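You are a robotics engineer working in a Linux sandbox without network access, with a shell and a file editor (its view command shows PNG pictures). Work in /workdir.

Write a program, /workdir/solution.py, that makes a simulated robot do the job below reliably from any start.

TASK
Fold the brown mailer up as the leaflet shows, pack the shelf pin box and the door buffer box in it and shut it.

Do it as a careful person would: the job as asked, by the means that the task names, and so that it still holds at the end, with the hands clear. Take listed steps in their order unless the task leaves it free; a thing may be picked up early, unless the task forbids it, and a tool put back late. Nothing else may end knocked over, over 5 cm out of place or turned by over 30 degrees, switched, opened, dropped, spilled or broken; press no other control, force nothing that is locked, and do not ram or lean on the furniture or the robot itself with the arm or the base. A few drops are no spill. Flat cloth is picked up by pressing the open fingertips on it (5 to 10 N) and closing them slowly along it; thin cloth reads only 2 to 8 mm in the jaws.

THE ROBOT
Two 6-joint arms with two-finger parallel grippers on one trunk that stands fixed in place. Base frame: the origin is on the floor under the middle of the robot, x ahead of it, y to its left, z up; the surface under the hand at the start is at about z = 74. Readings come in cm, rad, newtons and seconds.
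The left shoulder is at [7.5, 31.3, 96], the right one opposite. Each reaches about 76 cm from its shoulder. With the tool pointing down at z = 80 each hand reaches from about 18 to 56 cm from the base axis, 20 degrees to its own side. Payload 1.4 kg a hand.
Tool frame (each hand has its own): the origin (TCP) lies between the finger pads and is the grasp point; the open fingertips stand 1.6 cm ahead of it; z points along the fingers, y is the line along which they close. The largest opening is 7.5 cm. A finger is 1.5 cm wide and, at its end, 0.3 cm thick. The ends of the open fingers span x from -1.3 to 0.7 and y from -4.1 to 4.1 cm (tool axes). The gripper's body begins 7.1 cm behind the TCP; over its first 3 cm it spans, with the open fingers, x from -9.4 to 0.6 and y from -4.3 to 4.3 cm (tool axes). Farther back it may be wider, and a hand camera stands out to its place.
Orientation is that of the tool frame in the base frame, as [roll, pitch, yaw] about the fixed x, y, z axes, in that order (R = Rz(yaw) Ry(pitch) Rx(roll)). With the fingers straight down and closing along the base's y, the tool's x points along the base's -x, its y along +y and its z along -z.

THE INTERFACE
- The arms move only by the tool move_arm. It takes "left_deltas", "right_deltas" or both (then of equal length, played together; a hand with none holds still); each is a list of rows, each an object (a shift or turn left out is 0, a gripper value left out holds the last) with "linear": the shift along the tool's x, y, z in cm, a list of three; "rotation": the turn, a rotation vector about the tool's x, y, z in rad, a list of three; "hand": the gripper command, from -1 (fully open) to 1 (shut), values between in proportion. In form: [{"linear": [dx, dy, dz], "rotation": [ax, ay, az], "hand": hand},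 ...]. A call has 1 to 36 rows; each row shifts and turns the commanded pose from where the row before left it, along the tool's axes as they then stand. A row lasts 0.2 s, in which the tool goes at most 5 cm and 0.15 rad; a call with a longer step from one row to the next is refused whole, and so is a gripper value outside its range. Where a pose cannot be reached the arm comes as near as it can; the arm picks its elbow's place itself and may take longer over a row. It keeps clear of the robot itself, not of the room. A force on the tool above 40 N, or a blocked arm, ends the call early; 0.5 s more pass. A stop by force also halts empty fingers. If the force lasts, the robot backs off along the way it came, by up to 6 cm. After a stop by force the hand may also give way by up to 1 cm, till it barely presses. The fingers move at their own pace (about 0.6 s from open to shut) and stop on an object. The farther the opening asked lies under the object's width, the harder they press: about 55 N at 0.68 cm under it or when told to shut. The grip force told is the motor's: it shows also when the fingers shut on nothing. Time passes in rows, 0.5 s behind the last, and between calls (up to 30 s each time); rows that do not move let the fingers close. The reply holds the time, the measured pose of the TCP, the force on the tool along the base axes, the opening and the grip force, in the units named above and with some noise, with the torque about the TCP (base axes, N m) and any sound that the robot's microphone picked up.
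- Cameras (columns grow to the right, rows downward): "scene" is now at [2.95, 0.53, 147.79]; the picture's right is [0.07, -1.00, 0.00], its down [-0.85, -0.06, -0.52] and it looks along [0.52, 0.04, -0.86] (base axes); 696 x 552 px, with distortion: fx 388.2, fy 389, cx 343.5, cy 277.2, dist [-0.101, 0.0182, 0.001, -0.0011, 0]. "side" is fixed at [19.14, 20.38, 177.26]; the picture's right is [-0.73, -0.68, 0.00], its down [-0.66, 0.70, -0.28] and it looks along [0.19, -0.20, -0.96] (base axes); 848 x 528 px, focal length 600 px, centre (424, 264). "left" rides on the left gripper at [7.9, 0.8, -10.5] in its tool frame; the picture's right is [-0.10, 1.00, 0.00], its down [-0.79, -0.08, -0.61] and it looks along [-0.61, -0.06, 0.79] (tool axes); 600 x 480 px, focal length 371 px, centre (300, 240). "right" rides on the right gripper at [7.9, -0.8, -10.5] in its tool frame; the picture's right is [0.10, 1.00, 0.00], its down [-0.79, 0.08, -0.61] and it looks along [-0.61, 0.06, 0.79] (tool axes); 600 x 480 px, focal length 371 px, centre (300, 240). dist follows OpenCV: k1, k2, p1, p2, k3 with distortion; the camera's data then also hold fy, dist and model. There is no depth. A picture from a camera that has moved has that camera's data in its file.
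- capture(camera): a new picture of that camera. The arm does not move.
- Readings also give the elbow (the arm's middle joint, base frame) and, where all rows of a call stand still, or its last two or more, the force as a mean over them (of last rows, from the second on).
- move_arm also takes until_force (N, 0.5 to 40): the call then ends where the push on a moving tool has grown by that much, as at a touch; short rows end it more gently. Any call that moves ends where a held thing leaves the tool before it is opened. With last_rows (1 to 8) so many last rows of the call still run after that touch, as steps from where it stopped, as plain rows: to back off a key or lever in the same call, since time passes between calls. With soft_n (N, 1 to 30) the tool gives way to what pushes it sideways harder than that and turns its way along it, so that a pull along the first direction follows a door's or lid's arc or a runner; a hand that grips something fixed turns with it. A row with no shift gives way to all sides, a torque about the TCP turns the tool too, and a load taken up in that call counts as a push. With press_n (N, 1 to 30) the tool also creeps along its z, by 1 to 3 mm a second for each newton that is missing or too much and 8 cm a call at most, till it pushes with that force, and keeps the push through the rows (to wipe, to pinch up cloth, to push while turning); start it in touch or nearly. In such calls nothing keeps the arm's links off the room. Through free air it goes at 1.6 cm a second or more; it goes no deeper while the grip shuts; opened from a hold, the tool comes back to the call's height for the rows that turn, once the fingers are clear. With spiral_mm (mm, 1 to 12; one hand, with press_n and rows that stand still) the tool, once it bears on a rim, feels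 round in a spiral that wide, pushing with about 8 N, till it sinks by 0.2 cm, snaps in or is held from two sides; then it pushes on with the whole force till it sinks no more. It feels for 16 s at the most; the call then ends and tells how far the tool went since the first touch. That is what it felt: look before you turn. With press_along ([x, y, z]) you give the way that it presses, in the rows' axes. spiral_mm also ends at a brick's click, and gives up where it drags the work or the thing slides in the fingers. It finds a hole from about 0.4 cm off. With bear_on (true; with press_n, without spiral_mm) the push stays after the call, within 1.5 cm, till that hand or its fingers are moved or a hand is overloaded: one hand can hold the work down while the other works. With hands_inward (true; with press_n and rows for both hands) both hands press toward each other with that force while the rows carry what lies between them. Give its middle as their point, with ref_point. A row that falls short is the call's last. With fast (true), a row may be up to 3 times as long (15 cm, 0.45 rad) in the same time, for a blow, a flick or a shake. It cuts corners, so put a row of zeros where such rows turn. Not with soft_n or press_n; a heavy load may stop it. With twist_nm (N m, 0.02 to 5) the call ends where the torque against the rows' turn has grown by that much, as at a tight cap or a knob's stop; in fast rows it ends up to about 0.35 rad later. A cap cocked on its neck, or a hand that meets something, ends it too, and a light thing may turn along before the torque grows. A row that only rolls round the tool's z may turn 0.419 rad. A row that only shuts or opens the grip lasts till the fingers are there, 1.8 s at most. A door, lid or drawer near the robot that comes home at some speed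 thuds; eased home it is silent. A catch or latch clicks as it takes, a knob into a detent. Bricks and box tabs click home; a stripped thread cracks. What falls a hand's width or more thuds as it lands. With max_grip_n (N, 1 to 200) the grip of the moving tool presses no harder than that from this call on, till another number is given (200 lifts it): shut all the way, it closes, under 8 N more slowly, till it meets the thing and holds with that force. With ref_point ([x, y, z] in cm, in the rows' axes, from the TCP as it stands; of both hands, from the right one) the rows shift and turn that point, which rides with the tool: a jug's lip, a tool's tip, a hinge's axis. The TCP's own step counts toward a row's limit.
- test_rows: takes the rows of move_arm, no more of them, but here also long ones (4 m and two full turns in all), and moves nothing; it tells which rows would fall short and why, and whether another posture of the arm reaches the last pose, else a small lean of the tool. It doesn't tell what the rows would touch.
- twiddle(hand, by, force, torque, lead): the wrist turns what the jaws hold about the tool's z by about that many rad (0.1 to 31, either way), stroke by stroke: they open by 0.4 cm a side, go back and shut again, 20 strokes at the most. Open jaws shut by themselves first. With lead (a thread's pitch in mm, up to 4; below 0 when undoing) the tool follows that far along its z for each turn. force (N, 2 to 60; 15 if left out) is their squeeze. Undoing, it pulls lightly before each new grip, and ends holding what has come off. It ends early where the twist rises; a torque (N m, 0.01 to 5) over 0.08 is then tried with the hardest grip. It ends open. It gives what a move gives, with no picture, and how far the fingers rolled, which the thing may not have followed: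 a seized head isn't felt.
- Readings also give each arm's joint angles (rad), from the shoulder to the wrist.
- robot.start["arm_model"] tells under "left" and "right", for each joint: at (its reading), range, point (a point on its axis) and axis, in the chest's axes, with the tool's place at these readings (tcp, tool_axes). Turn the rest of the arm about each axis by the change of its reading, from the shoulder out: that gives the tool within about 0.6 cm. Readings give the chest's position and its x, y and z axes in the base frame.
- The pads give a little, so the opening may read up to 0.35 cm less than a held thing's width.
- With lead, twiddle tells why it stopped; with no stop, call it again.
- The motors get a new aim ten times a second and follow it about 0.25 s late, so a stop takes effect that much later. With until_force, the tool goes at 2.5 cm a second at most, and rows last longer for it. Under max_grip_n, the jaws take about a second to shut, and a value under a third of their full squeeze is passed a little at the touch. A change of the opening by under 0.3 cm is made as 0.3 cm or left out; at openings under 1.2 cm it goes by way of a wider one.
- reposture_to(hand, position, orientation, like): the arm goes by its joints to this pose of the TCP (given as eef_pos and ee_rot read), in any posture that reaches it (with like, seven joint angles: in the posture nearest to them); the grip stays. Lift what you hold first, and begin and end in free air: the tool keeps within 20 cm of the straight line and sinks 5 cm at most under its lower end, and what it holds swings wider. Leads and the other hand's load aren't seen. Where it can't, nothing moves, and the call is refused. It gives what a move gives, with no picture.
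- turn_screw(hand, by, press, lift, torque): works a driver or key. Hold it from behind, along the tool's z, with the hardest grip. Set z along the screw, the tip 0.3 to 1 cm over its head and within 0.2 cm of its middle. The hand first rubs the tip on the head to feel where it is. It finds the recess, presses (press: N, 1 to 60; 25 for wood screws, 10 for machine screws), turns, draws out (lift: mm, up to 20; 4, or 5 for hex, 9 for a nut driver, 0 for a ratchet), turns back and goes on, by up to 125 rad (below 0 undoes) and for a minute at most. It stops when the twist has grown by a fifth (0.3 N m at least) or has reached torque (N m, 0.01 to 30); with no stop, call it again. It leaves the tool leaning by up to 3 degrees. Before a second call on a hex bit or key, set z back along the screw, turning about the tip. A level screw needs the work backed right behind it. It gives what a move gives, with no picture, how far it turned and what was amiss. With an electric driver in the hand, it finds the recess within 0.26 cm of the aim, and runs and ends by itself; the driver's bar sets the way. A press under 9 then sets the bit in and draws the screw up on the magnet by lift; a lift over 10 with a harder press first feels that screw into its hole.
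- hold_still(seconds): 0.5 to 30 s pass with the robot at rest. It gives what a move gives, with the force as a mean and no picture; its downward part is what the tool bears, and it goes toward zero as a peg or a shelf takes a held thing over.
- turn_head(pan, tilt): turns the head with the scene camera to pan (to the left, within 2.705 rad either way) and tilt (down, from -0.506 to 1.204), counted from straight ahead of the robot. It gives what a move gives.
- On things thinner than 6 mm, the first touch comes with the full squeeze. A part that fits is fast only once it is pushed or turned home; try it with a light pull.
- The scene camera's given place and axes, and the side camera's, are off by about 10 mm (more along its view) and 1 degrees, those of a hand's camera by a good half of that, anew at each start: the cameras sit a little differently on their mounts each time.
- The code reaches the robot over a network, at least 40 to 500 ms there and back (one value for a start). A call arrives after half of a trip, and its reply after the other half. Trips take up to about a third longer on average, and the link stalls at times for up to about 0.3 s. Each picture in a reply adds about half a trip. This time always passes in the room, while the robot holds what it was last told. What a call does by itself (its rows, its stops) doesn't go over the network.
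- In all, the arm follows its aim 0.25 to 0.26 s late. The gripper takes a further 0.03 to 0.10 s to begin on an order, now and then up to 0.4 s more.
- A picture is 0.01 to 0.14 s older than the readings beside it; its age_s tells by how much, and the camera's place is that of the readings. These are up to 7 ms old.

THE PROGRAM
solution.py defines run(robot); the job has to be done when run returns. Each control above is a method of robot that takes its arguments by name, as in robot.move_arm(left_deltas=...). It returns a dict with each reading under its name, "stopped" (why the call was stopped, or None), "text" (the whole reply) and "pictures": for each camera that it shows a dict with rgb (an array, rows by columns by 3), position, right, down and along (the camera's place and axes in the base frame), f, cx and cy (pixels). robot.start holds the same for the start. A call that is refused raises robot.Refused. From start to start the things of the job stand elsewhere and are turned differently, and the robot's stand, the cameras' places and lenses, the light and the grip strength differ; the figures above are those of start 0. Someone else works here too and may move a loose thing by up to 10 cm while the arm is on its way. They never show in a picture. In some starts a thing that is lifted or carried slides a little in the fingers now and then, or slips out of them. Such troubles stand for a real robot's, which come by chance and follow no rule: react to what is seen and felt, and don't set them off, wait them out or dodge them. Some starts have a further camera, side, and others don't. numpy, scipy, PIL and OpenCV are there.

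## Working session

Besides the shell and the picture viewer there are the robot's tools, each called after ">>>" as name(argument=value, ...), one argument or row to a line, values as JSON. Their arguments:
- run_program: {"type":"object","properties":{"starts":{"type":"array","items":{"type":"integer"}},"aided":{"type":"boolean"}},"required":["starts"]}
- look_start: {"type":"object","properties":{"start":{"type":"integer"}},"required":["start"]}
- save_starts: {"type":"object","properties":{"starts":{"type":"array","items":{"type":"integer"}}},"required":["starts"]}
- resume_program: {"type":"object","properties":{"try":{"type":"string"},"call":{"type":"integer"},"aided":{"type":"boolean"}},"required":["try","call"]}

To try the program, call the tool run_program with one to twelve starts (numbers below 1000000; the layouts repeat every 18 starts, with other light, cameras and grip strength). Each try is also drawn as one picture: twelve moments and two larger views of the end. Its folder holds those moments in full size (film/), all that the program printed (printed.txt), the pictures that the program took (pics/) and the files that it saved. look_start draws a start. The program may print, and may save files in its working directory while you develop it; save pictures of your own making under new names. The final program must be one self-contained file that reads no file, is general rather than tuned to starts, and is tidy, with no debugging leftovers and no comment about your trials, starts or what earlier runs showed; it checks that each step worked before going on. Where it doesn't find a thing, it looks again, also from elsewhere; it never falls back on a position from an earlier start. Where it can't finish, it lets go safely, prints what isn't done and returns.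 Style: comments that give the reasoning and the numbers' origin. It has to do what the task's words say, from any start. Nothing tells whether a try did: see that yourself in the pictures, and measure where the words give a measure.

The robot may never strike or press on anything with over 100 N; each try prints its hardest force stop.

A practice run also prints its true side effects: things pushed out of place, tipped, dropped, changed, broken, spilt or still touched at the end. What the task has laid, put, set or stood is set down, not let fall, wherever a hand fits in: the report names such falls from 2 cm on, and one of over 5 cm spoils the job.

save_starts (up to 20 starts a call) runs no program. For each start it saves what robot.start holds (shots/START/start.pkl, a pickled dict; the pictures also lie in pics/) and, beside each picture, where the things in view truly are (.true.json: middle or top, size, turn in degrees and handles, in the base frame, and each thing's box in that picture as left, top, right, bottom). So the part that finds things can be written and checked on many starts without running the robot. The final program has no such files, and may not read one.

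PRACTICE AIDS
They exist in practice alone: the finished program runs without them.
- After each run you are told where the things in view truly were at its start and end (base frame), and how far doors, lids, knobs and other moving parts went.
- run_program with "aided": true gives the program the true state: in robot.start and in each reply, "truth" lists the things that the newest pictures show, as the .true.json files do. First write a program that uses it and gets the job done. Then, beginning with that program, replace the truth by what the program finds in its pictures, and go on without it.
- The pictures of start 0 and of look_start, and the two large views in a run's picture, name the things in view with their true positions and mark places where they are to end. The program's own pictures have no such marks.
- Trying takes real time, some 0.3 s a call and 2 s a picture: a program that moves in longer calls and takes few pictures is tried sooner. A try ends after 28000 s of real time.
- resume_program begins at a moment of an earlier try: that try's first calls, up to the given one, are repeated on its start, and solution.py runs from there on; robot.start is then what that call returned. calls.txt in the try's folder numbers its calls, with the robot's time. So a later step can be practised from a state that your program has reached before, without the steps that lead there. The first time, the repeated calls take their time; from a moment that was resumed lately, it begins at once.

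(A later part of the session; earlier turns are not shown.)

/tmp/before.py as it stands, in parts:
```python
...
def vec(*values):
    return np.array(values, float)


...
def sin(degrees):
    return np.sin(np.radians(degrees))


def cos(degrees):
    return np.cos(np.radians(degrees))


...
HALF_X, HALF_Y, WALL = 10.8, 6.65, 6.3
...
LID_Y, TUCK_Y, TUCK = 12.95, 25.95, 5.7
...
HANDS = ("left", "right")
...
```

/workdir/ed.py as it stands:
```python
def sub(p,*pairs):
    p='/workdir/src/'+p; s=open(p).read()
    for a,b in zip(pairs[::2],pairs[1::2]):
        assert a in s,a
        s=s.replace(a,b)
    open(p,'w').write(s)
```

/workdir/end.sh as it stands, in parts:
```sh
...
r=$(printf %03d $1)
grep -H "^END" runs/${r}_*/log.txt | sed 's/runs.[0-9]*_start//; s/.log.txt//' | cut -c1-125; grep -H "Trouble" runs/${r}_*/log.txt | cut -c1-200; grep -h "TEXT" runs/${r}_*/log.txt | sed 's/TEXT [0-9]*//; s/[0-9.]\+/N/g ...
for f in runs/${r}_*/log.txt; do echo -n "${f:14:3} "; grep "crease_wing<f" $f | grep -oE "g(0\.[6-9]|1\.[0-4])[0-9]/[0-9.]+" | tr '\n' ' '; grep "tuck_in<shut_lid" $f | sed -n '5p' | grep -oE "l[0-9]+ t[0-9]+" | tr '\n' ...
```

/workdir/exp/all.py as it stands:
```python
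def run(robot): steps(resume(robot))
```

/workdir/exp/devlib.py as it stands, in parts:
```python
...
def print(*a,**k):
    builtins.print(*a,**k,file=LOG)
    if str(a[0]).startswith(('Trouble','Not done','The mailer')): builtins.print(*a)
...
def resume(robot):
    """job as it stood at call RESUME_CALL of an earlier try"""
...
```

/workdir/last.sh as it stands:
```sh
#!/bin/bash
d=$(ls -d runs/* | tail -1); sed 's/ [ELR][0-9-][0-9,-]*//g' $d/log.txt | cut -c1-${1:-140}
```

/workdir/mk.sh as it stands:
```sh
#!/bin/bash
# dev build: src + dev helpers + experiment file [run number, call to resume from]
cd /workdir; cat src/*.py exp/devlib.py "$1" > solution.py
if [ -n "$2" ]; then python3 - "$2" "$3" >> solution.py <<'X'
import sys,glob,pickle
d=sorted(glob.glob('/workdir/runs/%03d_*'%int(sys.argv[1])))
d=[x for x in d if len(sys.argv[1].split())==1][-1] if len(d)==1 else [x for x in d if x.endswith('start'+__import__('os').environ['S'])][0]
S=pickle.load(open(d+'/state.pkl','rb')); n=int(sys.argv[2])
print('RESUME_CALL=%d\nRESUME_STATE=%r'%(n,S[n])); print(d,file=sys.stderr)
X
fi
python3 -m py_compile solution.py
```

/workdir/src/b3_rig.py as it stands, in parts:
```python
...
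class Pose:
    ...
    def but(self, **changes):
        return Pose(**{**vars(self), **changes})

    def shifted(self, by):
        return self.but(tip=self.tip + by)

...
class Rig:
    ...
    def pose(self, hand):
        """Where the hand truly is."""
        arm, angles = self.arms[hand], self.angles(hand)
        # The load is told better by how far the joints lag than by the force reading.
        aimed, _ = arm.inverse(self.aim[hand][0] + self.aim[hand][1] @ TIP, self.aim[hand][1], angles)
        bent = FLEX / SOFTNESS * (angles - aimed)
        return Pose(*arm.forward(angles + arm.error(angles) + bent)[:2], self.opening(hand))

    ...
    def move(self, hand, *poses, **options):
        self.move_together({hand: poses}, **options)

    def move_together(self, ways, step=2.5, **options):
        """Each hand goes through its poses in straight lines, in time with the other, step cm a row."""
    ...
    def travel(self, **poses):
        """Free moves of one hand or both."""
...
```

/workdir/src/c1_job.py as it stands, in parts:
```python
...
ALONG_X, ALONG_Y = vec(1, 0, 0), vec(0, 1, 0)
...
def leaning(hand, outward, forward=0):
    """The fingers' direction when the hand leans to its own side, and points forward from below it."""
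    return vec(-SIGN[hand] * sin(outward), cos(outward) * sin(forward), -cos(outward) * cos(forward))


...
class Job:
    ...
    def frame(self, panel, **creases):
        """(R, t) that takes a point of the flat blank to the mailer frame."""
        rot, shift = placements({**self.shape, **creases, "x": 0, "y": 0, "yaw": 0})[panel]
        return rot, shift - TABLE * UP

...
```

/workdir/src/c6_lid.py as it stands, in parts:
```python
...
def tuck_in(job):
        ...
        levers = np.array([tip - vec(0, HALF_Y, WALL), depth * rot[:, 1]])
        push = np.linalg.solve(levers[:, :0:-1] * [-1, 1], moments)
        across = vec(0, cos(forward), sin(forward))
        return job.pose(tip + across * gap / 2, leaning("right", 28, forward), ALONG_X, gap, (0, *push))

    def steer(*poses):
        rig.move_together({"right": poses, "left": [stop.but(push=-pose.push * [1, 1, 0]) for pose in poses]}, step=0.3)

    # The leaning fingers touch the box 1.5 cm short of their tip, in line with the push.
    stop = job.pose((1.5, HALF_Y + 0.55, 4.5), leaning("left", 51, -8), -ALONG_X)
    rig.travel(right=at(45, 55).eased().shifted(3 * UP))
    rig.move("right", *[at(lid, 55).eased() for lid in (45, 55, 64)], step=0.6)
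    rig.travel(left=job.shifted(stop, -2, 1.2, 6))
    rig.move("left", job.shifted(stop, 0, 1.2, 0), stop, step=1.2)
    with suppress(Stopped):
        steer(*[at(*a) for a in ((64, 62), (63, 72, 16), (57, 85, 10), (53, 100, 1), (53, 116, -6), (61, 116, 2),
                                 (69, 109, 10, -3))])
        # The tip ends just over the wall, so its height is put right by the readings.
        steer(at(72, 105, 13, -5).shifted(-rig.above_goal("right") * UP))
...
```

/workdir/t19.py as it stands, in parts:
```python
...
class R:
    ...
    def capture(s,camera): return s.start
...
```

>>> resume_program(
  try="115_start144748",
  call=372,
  aided=true,
)

```text
start 144748: the program ran to its end; ended at 1075 s after 253 calls; force stops 0; side effects: spares lid is still touched; spares flap is still touched; spares back is still touched; picture: runs/119_start144748/film.png
truly, at the start (base frame, cm): brown mailer middle [42.7, 14.4, 74.1], turned -114.0 degrees; shelf pin box middle [60.9, 42.1, 74.9], turned 161.0 degrees; brown mailer inside top [43.1, 14.3, 74.3], turned -114.0 degrees; door buffer box middle [36.4, -20.1, 74.9], turned 111.0 degrees; brown mailer right inner wall middle [34.2, -4.7, 74.1], turned to 0.0 degrees (shut 90.0, open 0.0); brown mailer right wall top middle [35.6, -1.5, 74.1], turned to 0.0 degrees (shut 90.0, open 0.0); brown mailer right front ear middle [28.4, 6.1, 74.1], turned to -0.0 degrees (shut 90.0, open 0.0); brown mailer right outer wall middle [37.0, 1.6, 74.1], turned to 0.0 degrees (shut 90.0, open 0.0); brown mailer right back ear middle [46.1, -1.8, 74.1], turned to 0.0 degrees (shut 90.0, open 0.0); brown mailer front wall middle [33.8, 18.4, 74.1], turned to 0.0 degrees (shut 90.0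, open 0.0); brown mailer right lid wing middle [55.7, -4.6, 74.1], turned to 0.0 degrees (shut 90.0, open 0.0); brown mailer back wall middle [51.7, 10.4, 74.1], turned to -0.0 degrees (shut 90.0, open 0.0); brown mailer left front ear middle [39.4, 30.7, 74.1], turned to -0.0 degrees (shut 90.0, open 0.0); brown mailer lid middle [60.5, 6.5, 74.1], turned to -0.0 degrees (shut 90.0, open 0.0); brown mailer left inner wall middle [51.2, 33.5, 74.1], turned to 0.0 degrees (shut 90.0, open 0.0); brown mailer left wall top middle [49.8, 30.4, 74.1], turned to 0.0 degrees (shut 90.0, open 0.0)
truly, at the end (base frame, cm): brown mailer middle [39.6, 1.6, 74.1], turned -90.0 degrees; brown mailer back wall middle [46.1, 1.6, 77.3], turned to 91.2 degrees (shut 90.0, open 0.0); brown mailer tuck flap middle [34.1, 1.6, 81.5], turned to 115.1 degrees (shut 90.0, open 0.0); brown mailer lid middle [39.9, 1.6, 82.4], turned to 71.5 degrees (shut 90.0, open 0.0); brown mailer front wall middle [32.9, 1.6, 77.3], turned to 89.8 degrees (shut 90.0, open 0.0); brown mailer right lid wing middle [39.0, -8.1, 80.2], turned to 90.7 degrees (shut 90.0, open 0.0); brown mailer right wall top middle [39.6, -9.0, 80.5], turned to 88.9 degrees (shut 90.0, open 0.0); brown mailer right outer wall middle [39.6, -9.3, 77.3], turned to 89.6 degrees (shut 90.0, open 0.0); brown mailer left lid wing middle [39.0, 11.2, 80.2], turned to 92.2 degrees (shut 90.0, open 0.0); brown mailer left wall top middle [39.5, 12.1, 80.4], turned to 94.5 degrees (shut 90.0, open 0.0); brown mailer left inner wall middle [39.5, 11.7, 77.3], turned to 84.9 degrees (shut 90.0, open 0.0); brown mailer left outer wall middle [39.5, 12.4, 77.3], turned to 89.6 degrees (shut 90.0, open 0.0); leaflet middle [83.0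, 17.2, 87.3], turned -82.0 degrees
truly, parts that move: brown mailer right inner wall turns from 90 (shut) to 0 (open) degrees: 0 at the start, 0 to 90.4 on the way, 90.4 at the end; brown mailer right wall top turns from 90 (shut) to 0 (open) degrees: 0 at the start, 0 to 88.9 on the way, 88.9 at the end; brown mailer right front ear turns from 90 (shut) to 0 (open) degrees: -0 at the start, -0 to -0 on the way, -0 at the end; brown mailer right outer wall turns from 90 (shut) to 0 (open) degrees: 0 at the start, 0 to 89.6 on the way, 89.6 at the end; brown mailer right back ear turns from 90 (shut) to 0 (open) degrees: 0 at the start, 0 to 0 on the way, 0 at the end; brown mailer front wall turns from 90 (shut) to 0 (open) degrees: 0 at the start, 0 to 89.8 on the way, 89.8 at the end; brown mailer right lid wing turns from 90 (shut) to 0 (open) degrees: 0 at the start, 0 to 90.7 on the way, 90.7 at the end; brown mailer back wall turns from 90 (shut) to 0 (open) degrees: -0 at the start, -0 to 91.2 on the way, 91.2 at the end
```

```bash
cd /workdir && ./last.sh 170
```

```text
#373  l -0.4,8.4,10.1 e0.1,-0.0,-0.6 F-1,-8,-1 g0.00/36.2 | T 40.1 1.7 -93 f90 b91 l63 t55 W92,91
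#374  l 1.9,7.5,4.3 e0.4,0.3,-0.4 F1,7,-0 g0.00/35.4 | T 39.9 1.7 -92 f90 b91 l63 t56 W92,91
(1.5, 4.5, 51, -8) [np.float64(-0.5), np.float64(-1.0), np.float64(-1.0), np.float64(0.5), np.float64(1.0), np.float64(-1.0)]
(0, 4.5, 51, -8) [np.float64(1.0), None, None, np.float64(2.0), None, None]
(1.5, 4.8, 51, -13) [np.float64(0.0), np.float64(0.0), np.float64(-1.0), np.float64(3.0), np.float64(2.5), None]
(1.5, 4.7, 55, -10) [np.float64(0.5), None, None, np.float64(1.5), None, None]
(2.2, 4.7, 55, -10) [np.float64(0.0), np.float64(-1.0), np.float64(-1.0), np.float64(0.5), np.float64(2.0), None]
(1.5, 4.9, 58, -12) [np.float64(1.5), None, None, np.float64(2.0), None, None]
every row is in reach
#375 steer r 1.1,-5.0,11.3 e0.5,-0.1,0.1 F5,-5,1 g6.05/0.5 l 1.8,7.3,4.4 e0.3,0.1,-0.3 F0,5,1 g0.00/35.4 | T 39.8 1.7 -91 f90 b91 l63 t65 W92,91
      ['0.78', '0.71']
#376 steer r 1.2,-4.5,11.0 e0.6,-0.0,0.1 F4,-5,0 g6.06/0.9 l 1.7,7.1,4.4 e0.2,-0.1,-0.3 F-1,-2,0 g0.00/35.4 | T 39.7 1.7 -91 f90 b91 l62 t77 W92,91
      ['0.95', '0.93']
#377 steer r 1.2,-3.5,11.8 e0.6,-0.1,0.2 F2,-7,2 g6.07/1.4 l 1.9,7.1,4.5 e0.4,-0.1,-0.2 F1,10,1 g0.00/35.7 | T 39.7 1.7 -91 f90 b91 l56 t90 W92,91
      ['1.28', '1.42']
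#378 steer r 1.4,-2.3,11.6 e0.8,0.1,0.2 F5,-9,2 g6.08/2.1 l 2.1,7.0,4.5 e0.6,-0.2,-0.2 F-2,3,3 g0.00/35.0 | T 39.6 1.6 -90 f90 b91 l52 t107 W92,91
      ['1.64', '2.01']
#379 steer r 1.4,-1.6,11.0 e0.8,-0.1,0.3 F3,-11,4 g6.10/3.5 l 2.1,7.1,4.5 e0.6,-0.1,-0.2 F-1,12,4 g0.00/35.8 | T 39.6 1.6 -90 f90 b91 l51 t122 W92,91
      ['2.27', '2.91']
#380 steer r 1.4,-2.5,9.6 e0.8,-0.4,0.1 F-2,-3,3 g6.10/3.4 l 2.1,7.2,4.6 e0.6,-0.0,-0.1 F-2,12,2 g0.00/35.5 | T 39.6 1.6 -90 f90 b91 l60 t120 W92,91
      ['2.48', '3.13']
#381 steer r 1.4,-2.9,8.2 e0.8,-0.1,-0.1 F-2,-1,2 g6.08/2.3 l 2.0,7.2,4.6 e0.5,0.0,-0.1 F0,8,3 g0.00/35.3 | T 39.6 1.6 -90 f90 b91 l69 t118 W92,91
      ['1.67', '1.76']
#382 steer r 1.3,-3.1,8.0 e0.7,0.0,0.2 F-2,0,1 g6.08/1.9 l 2.0,7.2,4.5 e0.5,-0.0,-0.2 F-1,-1,4 g0.00/35.9 | T 39.6 1.6 -90 f90 b91 l72 t115 W92,91
      ['1.38', '1.32']
```

```bash
cd /workdir && cat > exp/k.py <<'E'
def run(robot):
    job=resume(robot); rig, depth, gap = job.rig, 3.3, 6
    def at(lid, tuck, forward=18, rubbing=5):
        rot, shift = job.frame("tuck", lid=lid, tuck=tuck)
        tip = rot @ vec(0.6, TUCK_Y + depth, 0) + shift
        moments = vec(0.5 * (lid - 52), 0.4 * (tuck - 55) + rubbing)
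        levers = np.array([tip - vec(0, HALF_Y, WALL), depth * rot[:, 1]])
        push = np.linalg.solve(levers[:, :0:-1] * [-1, 1], moments)
        across = vec(0, cos(forward), sin(forward))
        return job.pose(tip + across * gap / 2, leaning("right", 28, forward), ALONG_X, gap, (0, *push))
    def steer(*poses,step=.3):
        try: rig.move_together({"right": poses, "left": [stop.but(push=-.9*pose.push * [1, 1, 0]) for pose in poses]}, step=step)
        finally: print('     ',[ '%.2f'%np.linalg.norm(rig.aim[h][0]-rig.reading[h+'_eef_pos']) for h in HANDS])
    stop = job.pose((1.5, HALF_Y + 0.55, 4.9), leaning("left", 58, -11), -ALONG_X)
    rig.travel(left=job.shifted(stop, -2, 1.2, 6))
    rig.move("left", job.shifted(stop, 0, 1.2, 0), stop, step=1.2)
    with suppress(Stopped):
        steer(*[at(*a) for a in ((64, 62), (63, 72, 16), (57, 85, 10),(53, 100, 1), (53, 116, -6))])
        for r in (5,3,7,2,9,4,11,6,13,8,12,9,10,8):
            steer(*[at(53,116,-6,r)]*5)
    for c in ('scene','left'): robot.capture(camera=c)
E
S=144748 ./mk.sh exp/k.py 115 372
```

```text
/workdir/runs/115_start144748
```

>>> resume_program(
  try="115_start144748",
  call=372,
  aided=true,
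)

```text
start 144748: the program ran to its end; ended at 1049 s after 20 calls; force stops 0; side effects: spares flap is still touched; spares back is still touched; picture: runs/120_start144748/film.png
truly, at the start (base frame, cm): brown mailer middle [42.7, 14.4, 74.1], turned -114.0 degrees; shelf pin box middle [60.9, 42.1, 74.9], turned 161.0 degrees; brown mailer inside top [43.1, 14.3, 74.3], turned -114.0 degrees; door buffer box middle [36.4, -20.1, 74.9], turned 111.0 degrees; brown mailer right inner wall middle [34.2, -4.7, 74.1], turned to 0.0 degrees (shut 90.0, open 0.0); brown mailer right wall top middle [35.6, -1.5, 74.1], turned to 0.0 degrees (shut 90.0, open 0.0); brown mailer right front ear middle [28.4, 6.1, 74.1], turned to -0.0 degrees (shut 90.0, open 0.0); brown mailer right outer wall middle [37.0, 1.6, 74.1], turned to 0.0 degrees (shut 90.0, open 0.0); brown mailer right back ear middle [46.1, -1.8, 74.1], turned to 0.0 degrees (shut 90.0, open 0.0); brown mailer front wall middle [33.8, 18.4, 74.1], turned to 0.0 degrees (shut 90.0, open 0.0); brown mailer right lid wing middle [55.7, -4.6, 74.1], turned to 0.0 degrees (shut 90.0, open 0.0); brown mailer back wall middle [51.7, 10.4, 74.1], turned to -0.0 degrees (shut 90.0, open 0.0); brown mailer left front ear middle [39.4, 30.7, 74.1], turned to -0.0 degrees (shut 90.0, open 0.0); brown mailer lid middle [60.5, 6.5, 74.1], turned to -0.0 degrees (shut 90.0, open 0.0); brown mailer left inner wall middle [51.2, 33.5, 74.1], turned to 0.0 degrees (shut 90.0, open 0.0); brown mailer left wall top middle [49.8, 30.4, 74.1], turned to 0.0 degrees (shut 90.0, open 0.0)
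truly, at the end (base frame, cm): brown mailer middle [39.6, 1.6, 74.1], turned -90.0 degrees; shelf pin box middle [39.9, 5.3, 75.2], turned 180.0 degrees; door buffer box middle [40.0, -2.8, 75.2], turned -179.0 degrees; brown mailer back wall middle [46.1, 1.6, 77.3], turned to 91.1 degrees (shut 90.0, open 0.0); brown mailer tuck flap middle [35.4, 1.5, 85.3], turned to 120.4 degrees (shut 90.0, open 0.0); brown mailer lid middle [40.9, 1.6, 84.3], turned to 52.5 degrees (shut 90.0, open 0.0); brown mailer right lid wing middle [39.4, -8.1, 82.5], turned to 90.7 degrees (shut 90.0, open 0.0); brown mailer right wall top middle [39.6, -9.0, 80.5], turned to 88.9 degrees (shut 90.0, open 0.0); brown mailer front wall middle [32.9, 1.5, 77.3], turned to 89.8 degrees (shut 90.0, open 0.0); brown mailer left lid wing middle [39.3, 11.2, 82.5], turned to 92.2 degrees (shut 90.0, open 0.0); brown mailer left back ear middle [43.1, 12.1, 77.1], turned to 89.6 degrees (shut 90.0, open 0.0); brown mailer right inner wall middle [39.6, -8.6, 77.4], turned to 90.4 degrees (shut 90.0, open 0.0); brown mailer right outer wall middle [39.6, -9.3, 77.3], turned to 89.6 degrees (shut 90.0, open 0.0); brown mailer left inner wall middle [39.5, 11.7, 77.3], turned to 84.9 degrees (shut 90.0, open 0.0); brown mailer left wall top middle [39.5, 12.1, 80.4], turned to 94.5 degrees (shut 90.0, open 0.0); brown mailer left outer wall middle [39.5, 12.4, 77.3], turned to 89.6 degrees (shut 90.0, open 0.0)
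truly, parts that move: brown mailer right inner wall turns from 90 (shut) to 0 (open) degrees: 0 at the start, 0 to 90.4 on the way, 90.4 at the end; brown mailer right wall top turns from 90 (shut) to 0 (open) degrees: 0 at the start, 0 to 88.9 on the way, 88.9 at the end; brown mailer right front ear turns from 90 (shut) to 0 (open) degrees: -0 at the start, -0 to -0 on the way, -0 at the end; brown mailer right outer wall turns from 90 (shut) to 0 (open) degrees: 0 at the start, 0 to 89.6 on the way, 89.6 at the end; brown mailer right back ear turns from 90 (shut) to 0 (open) degrees: 0 at the start, 0 to 0 on the way, 0 at the end; brown mailer front wall turns from 90 (shut) to 0 (open) degrees: 0 at the start, 0 to 89.8 on the way, 89.8 at the end; brown mailer right lid wing turns from 90 (shut) to 0 (open) degrees: 0 at the start, 0 to 90.7 on the way, 90.7 at the end; brown mailer back wall turns from 90 (shut) to 0 (open) degrees: -0 at the start, -0 to 91.1 on the way, 91.1 at the end
```

```bash
cd /workdir && ./last.sh 170 | paste - - | cut -c1-190
```

```text
#373  l -0.3,8.3,10.3 e0.2,-0.1,-0.6 F-0,-7,-1 g0.00/36.2 | T 40.1 1.7 -93 f90 b91 l63 t55 W92,91	#374  l 2.0,7.7,4.6 e0.5,0.5,-0.3 F1,6,1 g0.00/35.4 | T 39.9 1.7 -92 f90 b91 l63 t56 W92,91
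#376 steer r 1.3,-1.8,10.9 e0.7,-0.2,0.2 F3,-11,5 g6.10/4.5 l 2.0,7.0,4.8 e0.5,-0.2,-0.1 F-2,5,1 g0.00/35.3 | T 39.6 1.6 -90 f90 b91 l52 t121 W92,91	      ['2.17', '2.99']
#377 steer r 1.3,-1.8,10.9 e0.7,-0.2,0.2 F4,-10,4 g6.10/3.6 l 2.0,7.0,4.8 e0.5,-0.2,-0.1 F-2,5,2 g0.00/35.7 | T 39.6 1.6 -90 f90 b91 l52 t121 W92,91	      ['2.17', '2.99']
#378 steer r 1.4,-1.9,10.8 e0.8,-0.4,0.0 F-3,-2,4 g6.10/3.3 l 2.1,7.0,4.9 e0.6,-0.2,-0.0 F-3,1,3 g0.00/35.0 | T 39.6 1.6 -90 f90 b91 l53 t120 W92,91	      ['2.01', '2.89']
#379 steer r 1.4,-1.7,11.1 e0.8,-0.2,0.3 F3,-11,4 g6.10/4.1 l 2.1,7.1,4.9 e0.6,-0.1,0.0 F-0,9,3 g0.00/35.5 | T 39.6 1.6 -90 f90 b91 l52 t121 W92,91	      ['2.33', '3.11']
#380 steer r 1.4,-1.8,10.8 e0.8,-0.3,0.1 F1,-6,4 g6.10/3.0 l 2.0,7.1,4.9 e0.5,-0.1,0.0 F-1,5,3 g0.00/35.8 | T 39.6 1.6 -90 f90 b91 l52 t120 W92,91	      ['1.93', '2.75']
#381 steer r 1.4,-1.8,10.9 e0.8,-0.3,0.1 F2,-10,4 g6.12/4.0 l 2.1,7.1,4.9 e0.6,-0.1,-0.0 F-2,11,5 g0.00/35.8 | T 39.6 1.6 -90 f90 b91 l52 t120 W92,91	      ['2.48', '3.41']
#382 steer r 1.3,-1.6,11.1 e0.7,-0.1,0.4 F4,-9,3 g6.10/2.7 l 2.1,7.0,4.8 e0.6,-0.2,-0.1 F-2,2,2 g0.00/35.4 | T 39.6 1.6 -90 f90 b91 l52 t120 W92,91	      ['2.08', '2.84']
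#383 steer r 1.4,-1.8,10.9 e0.8,-0.3,0.1 F0,-8,4 g6.12/4.7 l 2.1,7.1,4.9 e0.6,-0.1,-0.0 F-3,4,4 g0.00/35.8 | T 39.6 1.6 -90 f90 b91 l52 t121 W92,91	      ['2.63', '3.58']
#384 steer r 1.4,-1.9,10.8 e0.8,-0.4,0.0 F2,-7,3 g6.10/3.0 l 2.1,7.2,4.9 e0.6,-0.0,0.0 F-3,3,3 g0.00/36.0 | T 39.6 1.6 -90 f90 b91 l53 t120 W92,91	      ['2.25', '3.16']
#385 steer r 1.4,-2.0,10.8 e0.8,-0.5,0.0 F-3,-5,6 g6.13/5.4 l 2.1,7.1,4.8 e0.6,-0.1,-0.1 F-3,12,5 g0.00/35.1 | T 39.6 1.6 -90 f90 b91 l53 t121 W92,91	      ['2.77', '3.84']
#386 steer r 1.4,-1.7,11.0 e0.8,-0.2,0.3 F1,-7,5 g6.10/4.0 l 2.1,7.1,4.9 e0.6,-0.1,-0.0 F-3,7,3 g0.00/35.6 | T 39.6 1.6 -90 f90 b91 l52 t121 W92,91	      ['2.40', '3.25']
#387 steer r 1.3,-1.8,11.0 e0.7,-0.2,0.2 F-2,-6,6 g6.12/4.5 l 2.2,7.1,4.8 e0.7,-0.1,-0.1 F-3,10,4 g0.00/34.7 | T 39.6 1.6 -90 f90 b91 l52 t121 W92,91	      ['2.72', '3.63']
#388 steer r 1.4,-1.9,10.7 e0.8,-0.4,-0.0 F-1,-4,6 g6.12/4.5 l 2.2,7.1,4.9 e0.7,-0.1,-0.0 F-2,9,5 g0.00/35.8 | T 39.6 1.6 -90 f90 b91 l53 t120 W92,91	      ['2.50', '3.46']
#389 steer r 1.4,-1.9,10.7 e0.8,-0.4,-0.0 F-1,-7,4 g6.13/4.4 l 2.2,7.1,4.9 e0.7,-0.1,-0.0 F-2,5,3 g0.00/35.1 | T 39.6 1.6 -90 f90 b91 l53 t120 W92,91	      ['2.59', '3.56']
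#390 steer r 1.4,-1.8,10.9 e0.8,-0.3,0.1 F2,-9,3 g6.10/3.7 l 2.2,7.0,4.9 e0.7,-0.2,-0.0 F-2,6,3 g0.00/35.7 | T 39.6 1.6 -90 f90 b91 l52 t120 W92,91	      ['2.42', '3.32']
```

```bash
cd /workdir && python3 - <<'E'
from ed import sub
sub('c6_lid.py','''        rig.move_together({"right": poses, "left": [stop.but(push=-pose.push * [1, 1, 0]) for pose in poses]}, step=0.3)
''','''        """The backing hand takes the push, but for a tenth that the table's friction takes."""
        backing = [stop.but(push=-pose.push * [0.9, 0.9, 0]) for pose in poses]
        rig.move_together({"right": poses, "left": backing}, step=0.3)
''','''    # The leaning fingers touch the box 1.5 cm short of their tip, in line with the push.
    stop = job.pose((1.5, HALF_Y + 0.55, 4.5), leaning("left", 51, -8), -ALONG_X)
''','''    # This hand leans far out, clear of the other. It touches the box 2 cm short of its tip, in line with the push.
    stop = job.pose((1.5, HALF_Y + 0.55, 4.9), leaning("left", 58, -11), -ALONG_X)
''')
E
grep -H -A1 "TEXT.*out of reach" runs/{09[3-9],10[0-9],11[0-5]}_*/log.txt 2>/dev/null | grep -v "^--" | sed 's/runs.//; s/.log.txt//; s/approached as far as the arm can//' | cut -c1-175 | paste - - | sed 's/\t[0-9]*_start[0-9]*-/ /' | cut -c1-215
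```

```text
093_start638:   TEXT 56 right hand out of reach, : row 17 (row 17: the arm would meet the robot's body; short by 0.6 cm and 0.0 rad) #56 slide<drag_mailer l -21.3,-0.4,0.2 e-0.0,-0.0,-0.0 F-0,1,7 g0.00/41.6 r 17.1,-
093_start638:   TEXT 65 right hand out of reach, : row 11 (row 11: joint 4 at its end (1 is at the shoulder); short by 0.9 cm and 0.017 rad) #65 retreat r 36.3,-33.9,24.5 e-0.0,-0.0,-0.0 F-3,-3,-2 g7.50/0.1 | T 36.4
113_start672323:   TEXT 107 left hand out of reach, : row 14 (row 14: joint 4 at its end (1 is at the shoulder); short by 0.8 cm and 0.035 rad) #107 retreat l -43.4,-20.2,26.4 e0.0,-0.0,-0.0 F-2,2,2 g7.49/0.1 | T 44
```

```bash
cd /workdir && cp -r src old/src121 && ./mk.sh exp/all.py && python3 -c "
import random
random.seed(121)
print([random.randrange(6000,55000)*18+l for l in (0,1,3,5,6,8,9,10,12,14,16,17)])"
```

```text
[210978, 365329, 796683, 577211, 846114, 316142, 832869, 724402, 317154, 497876, 445012, 325799]
```

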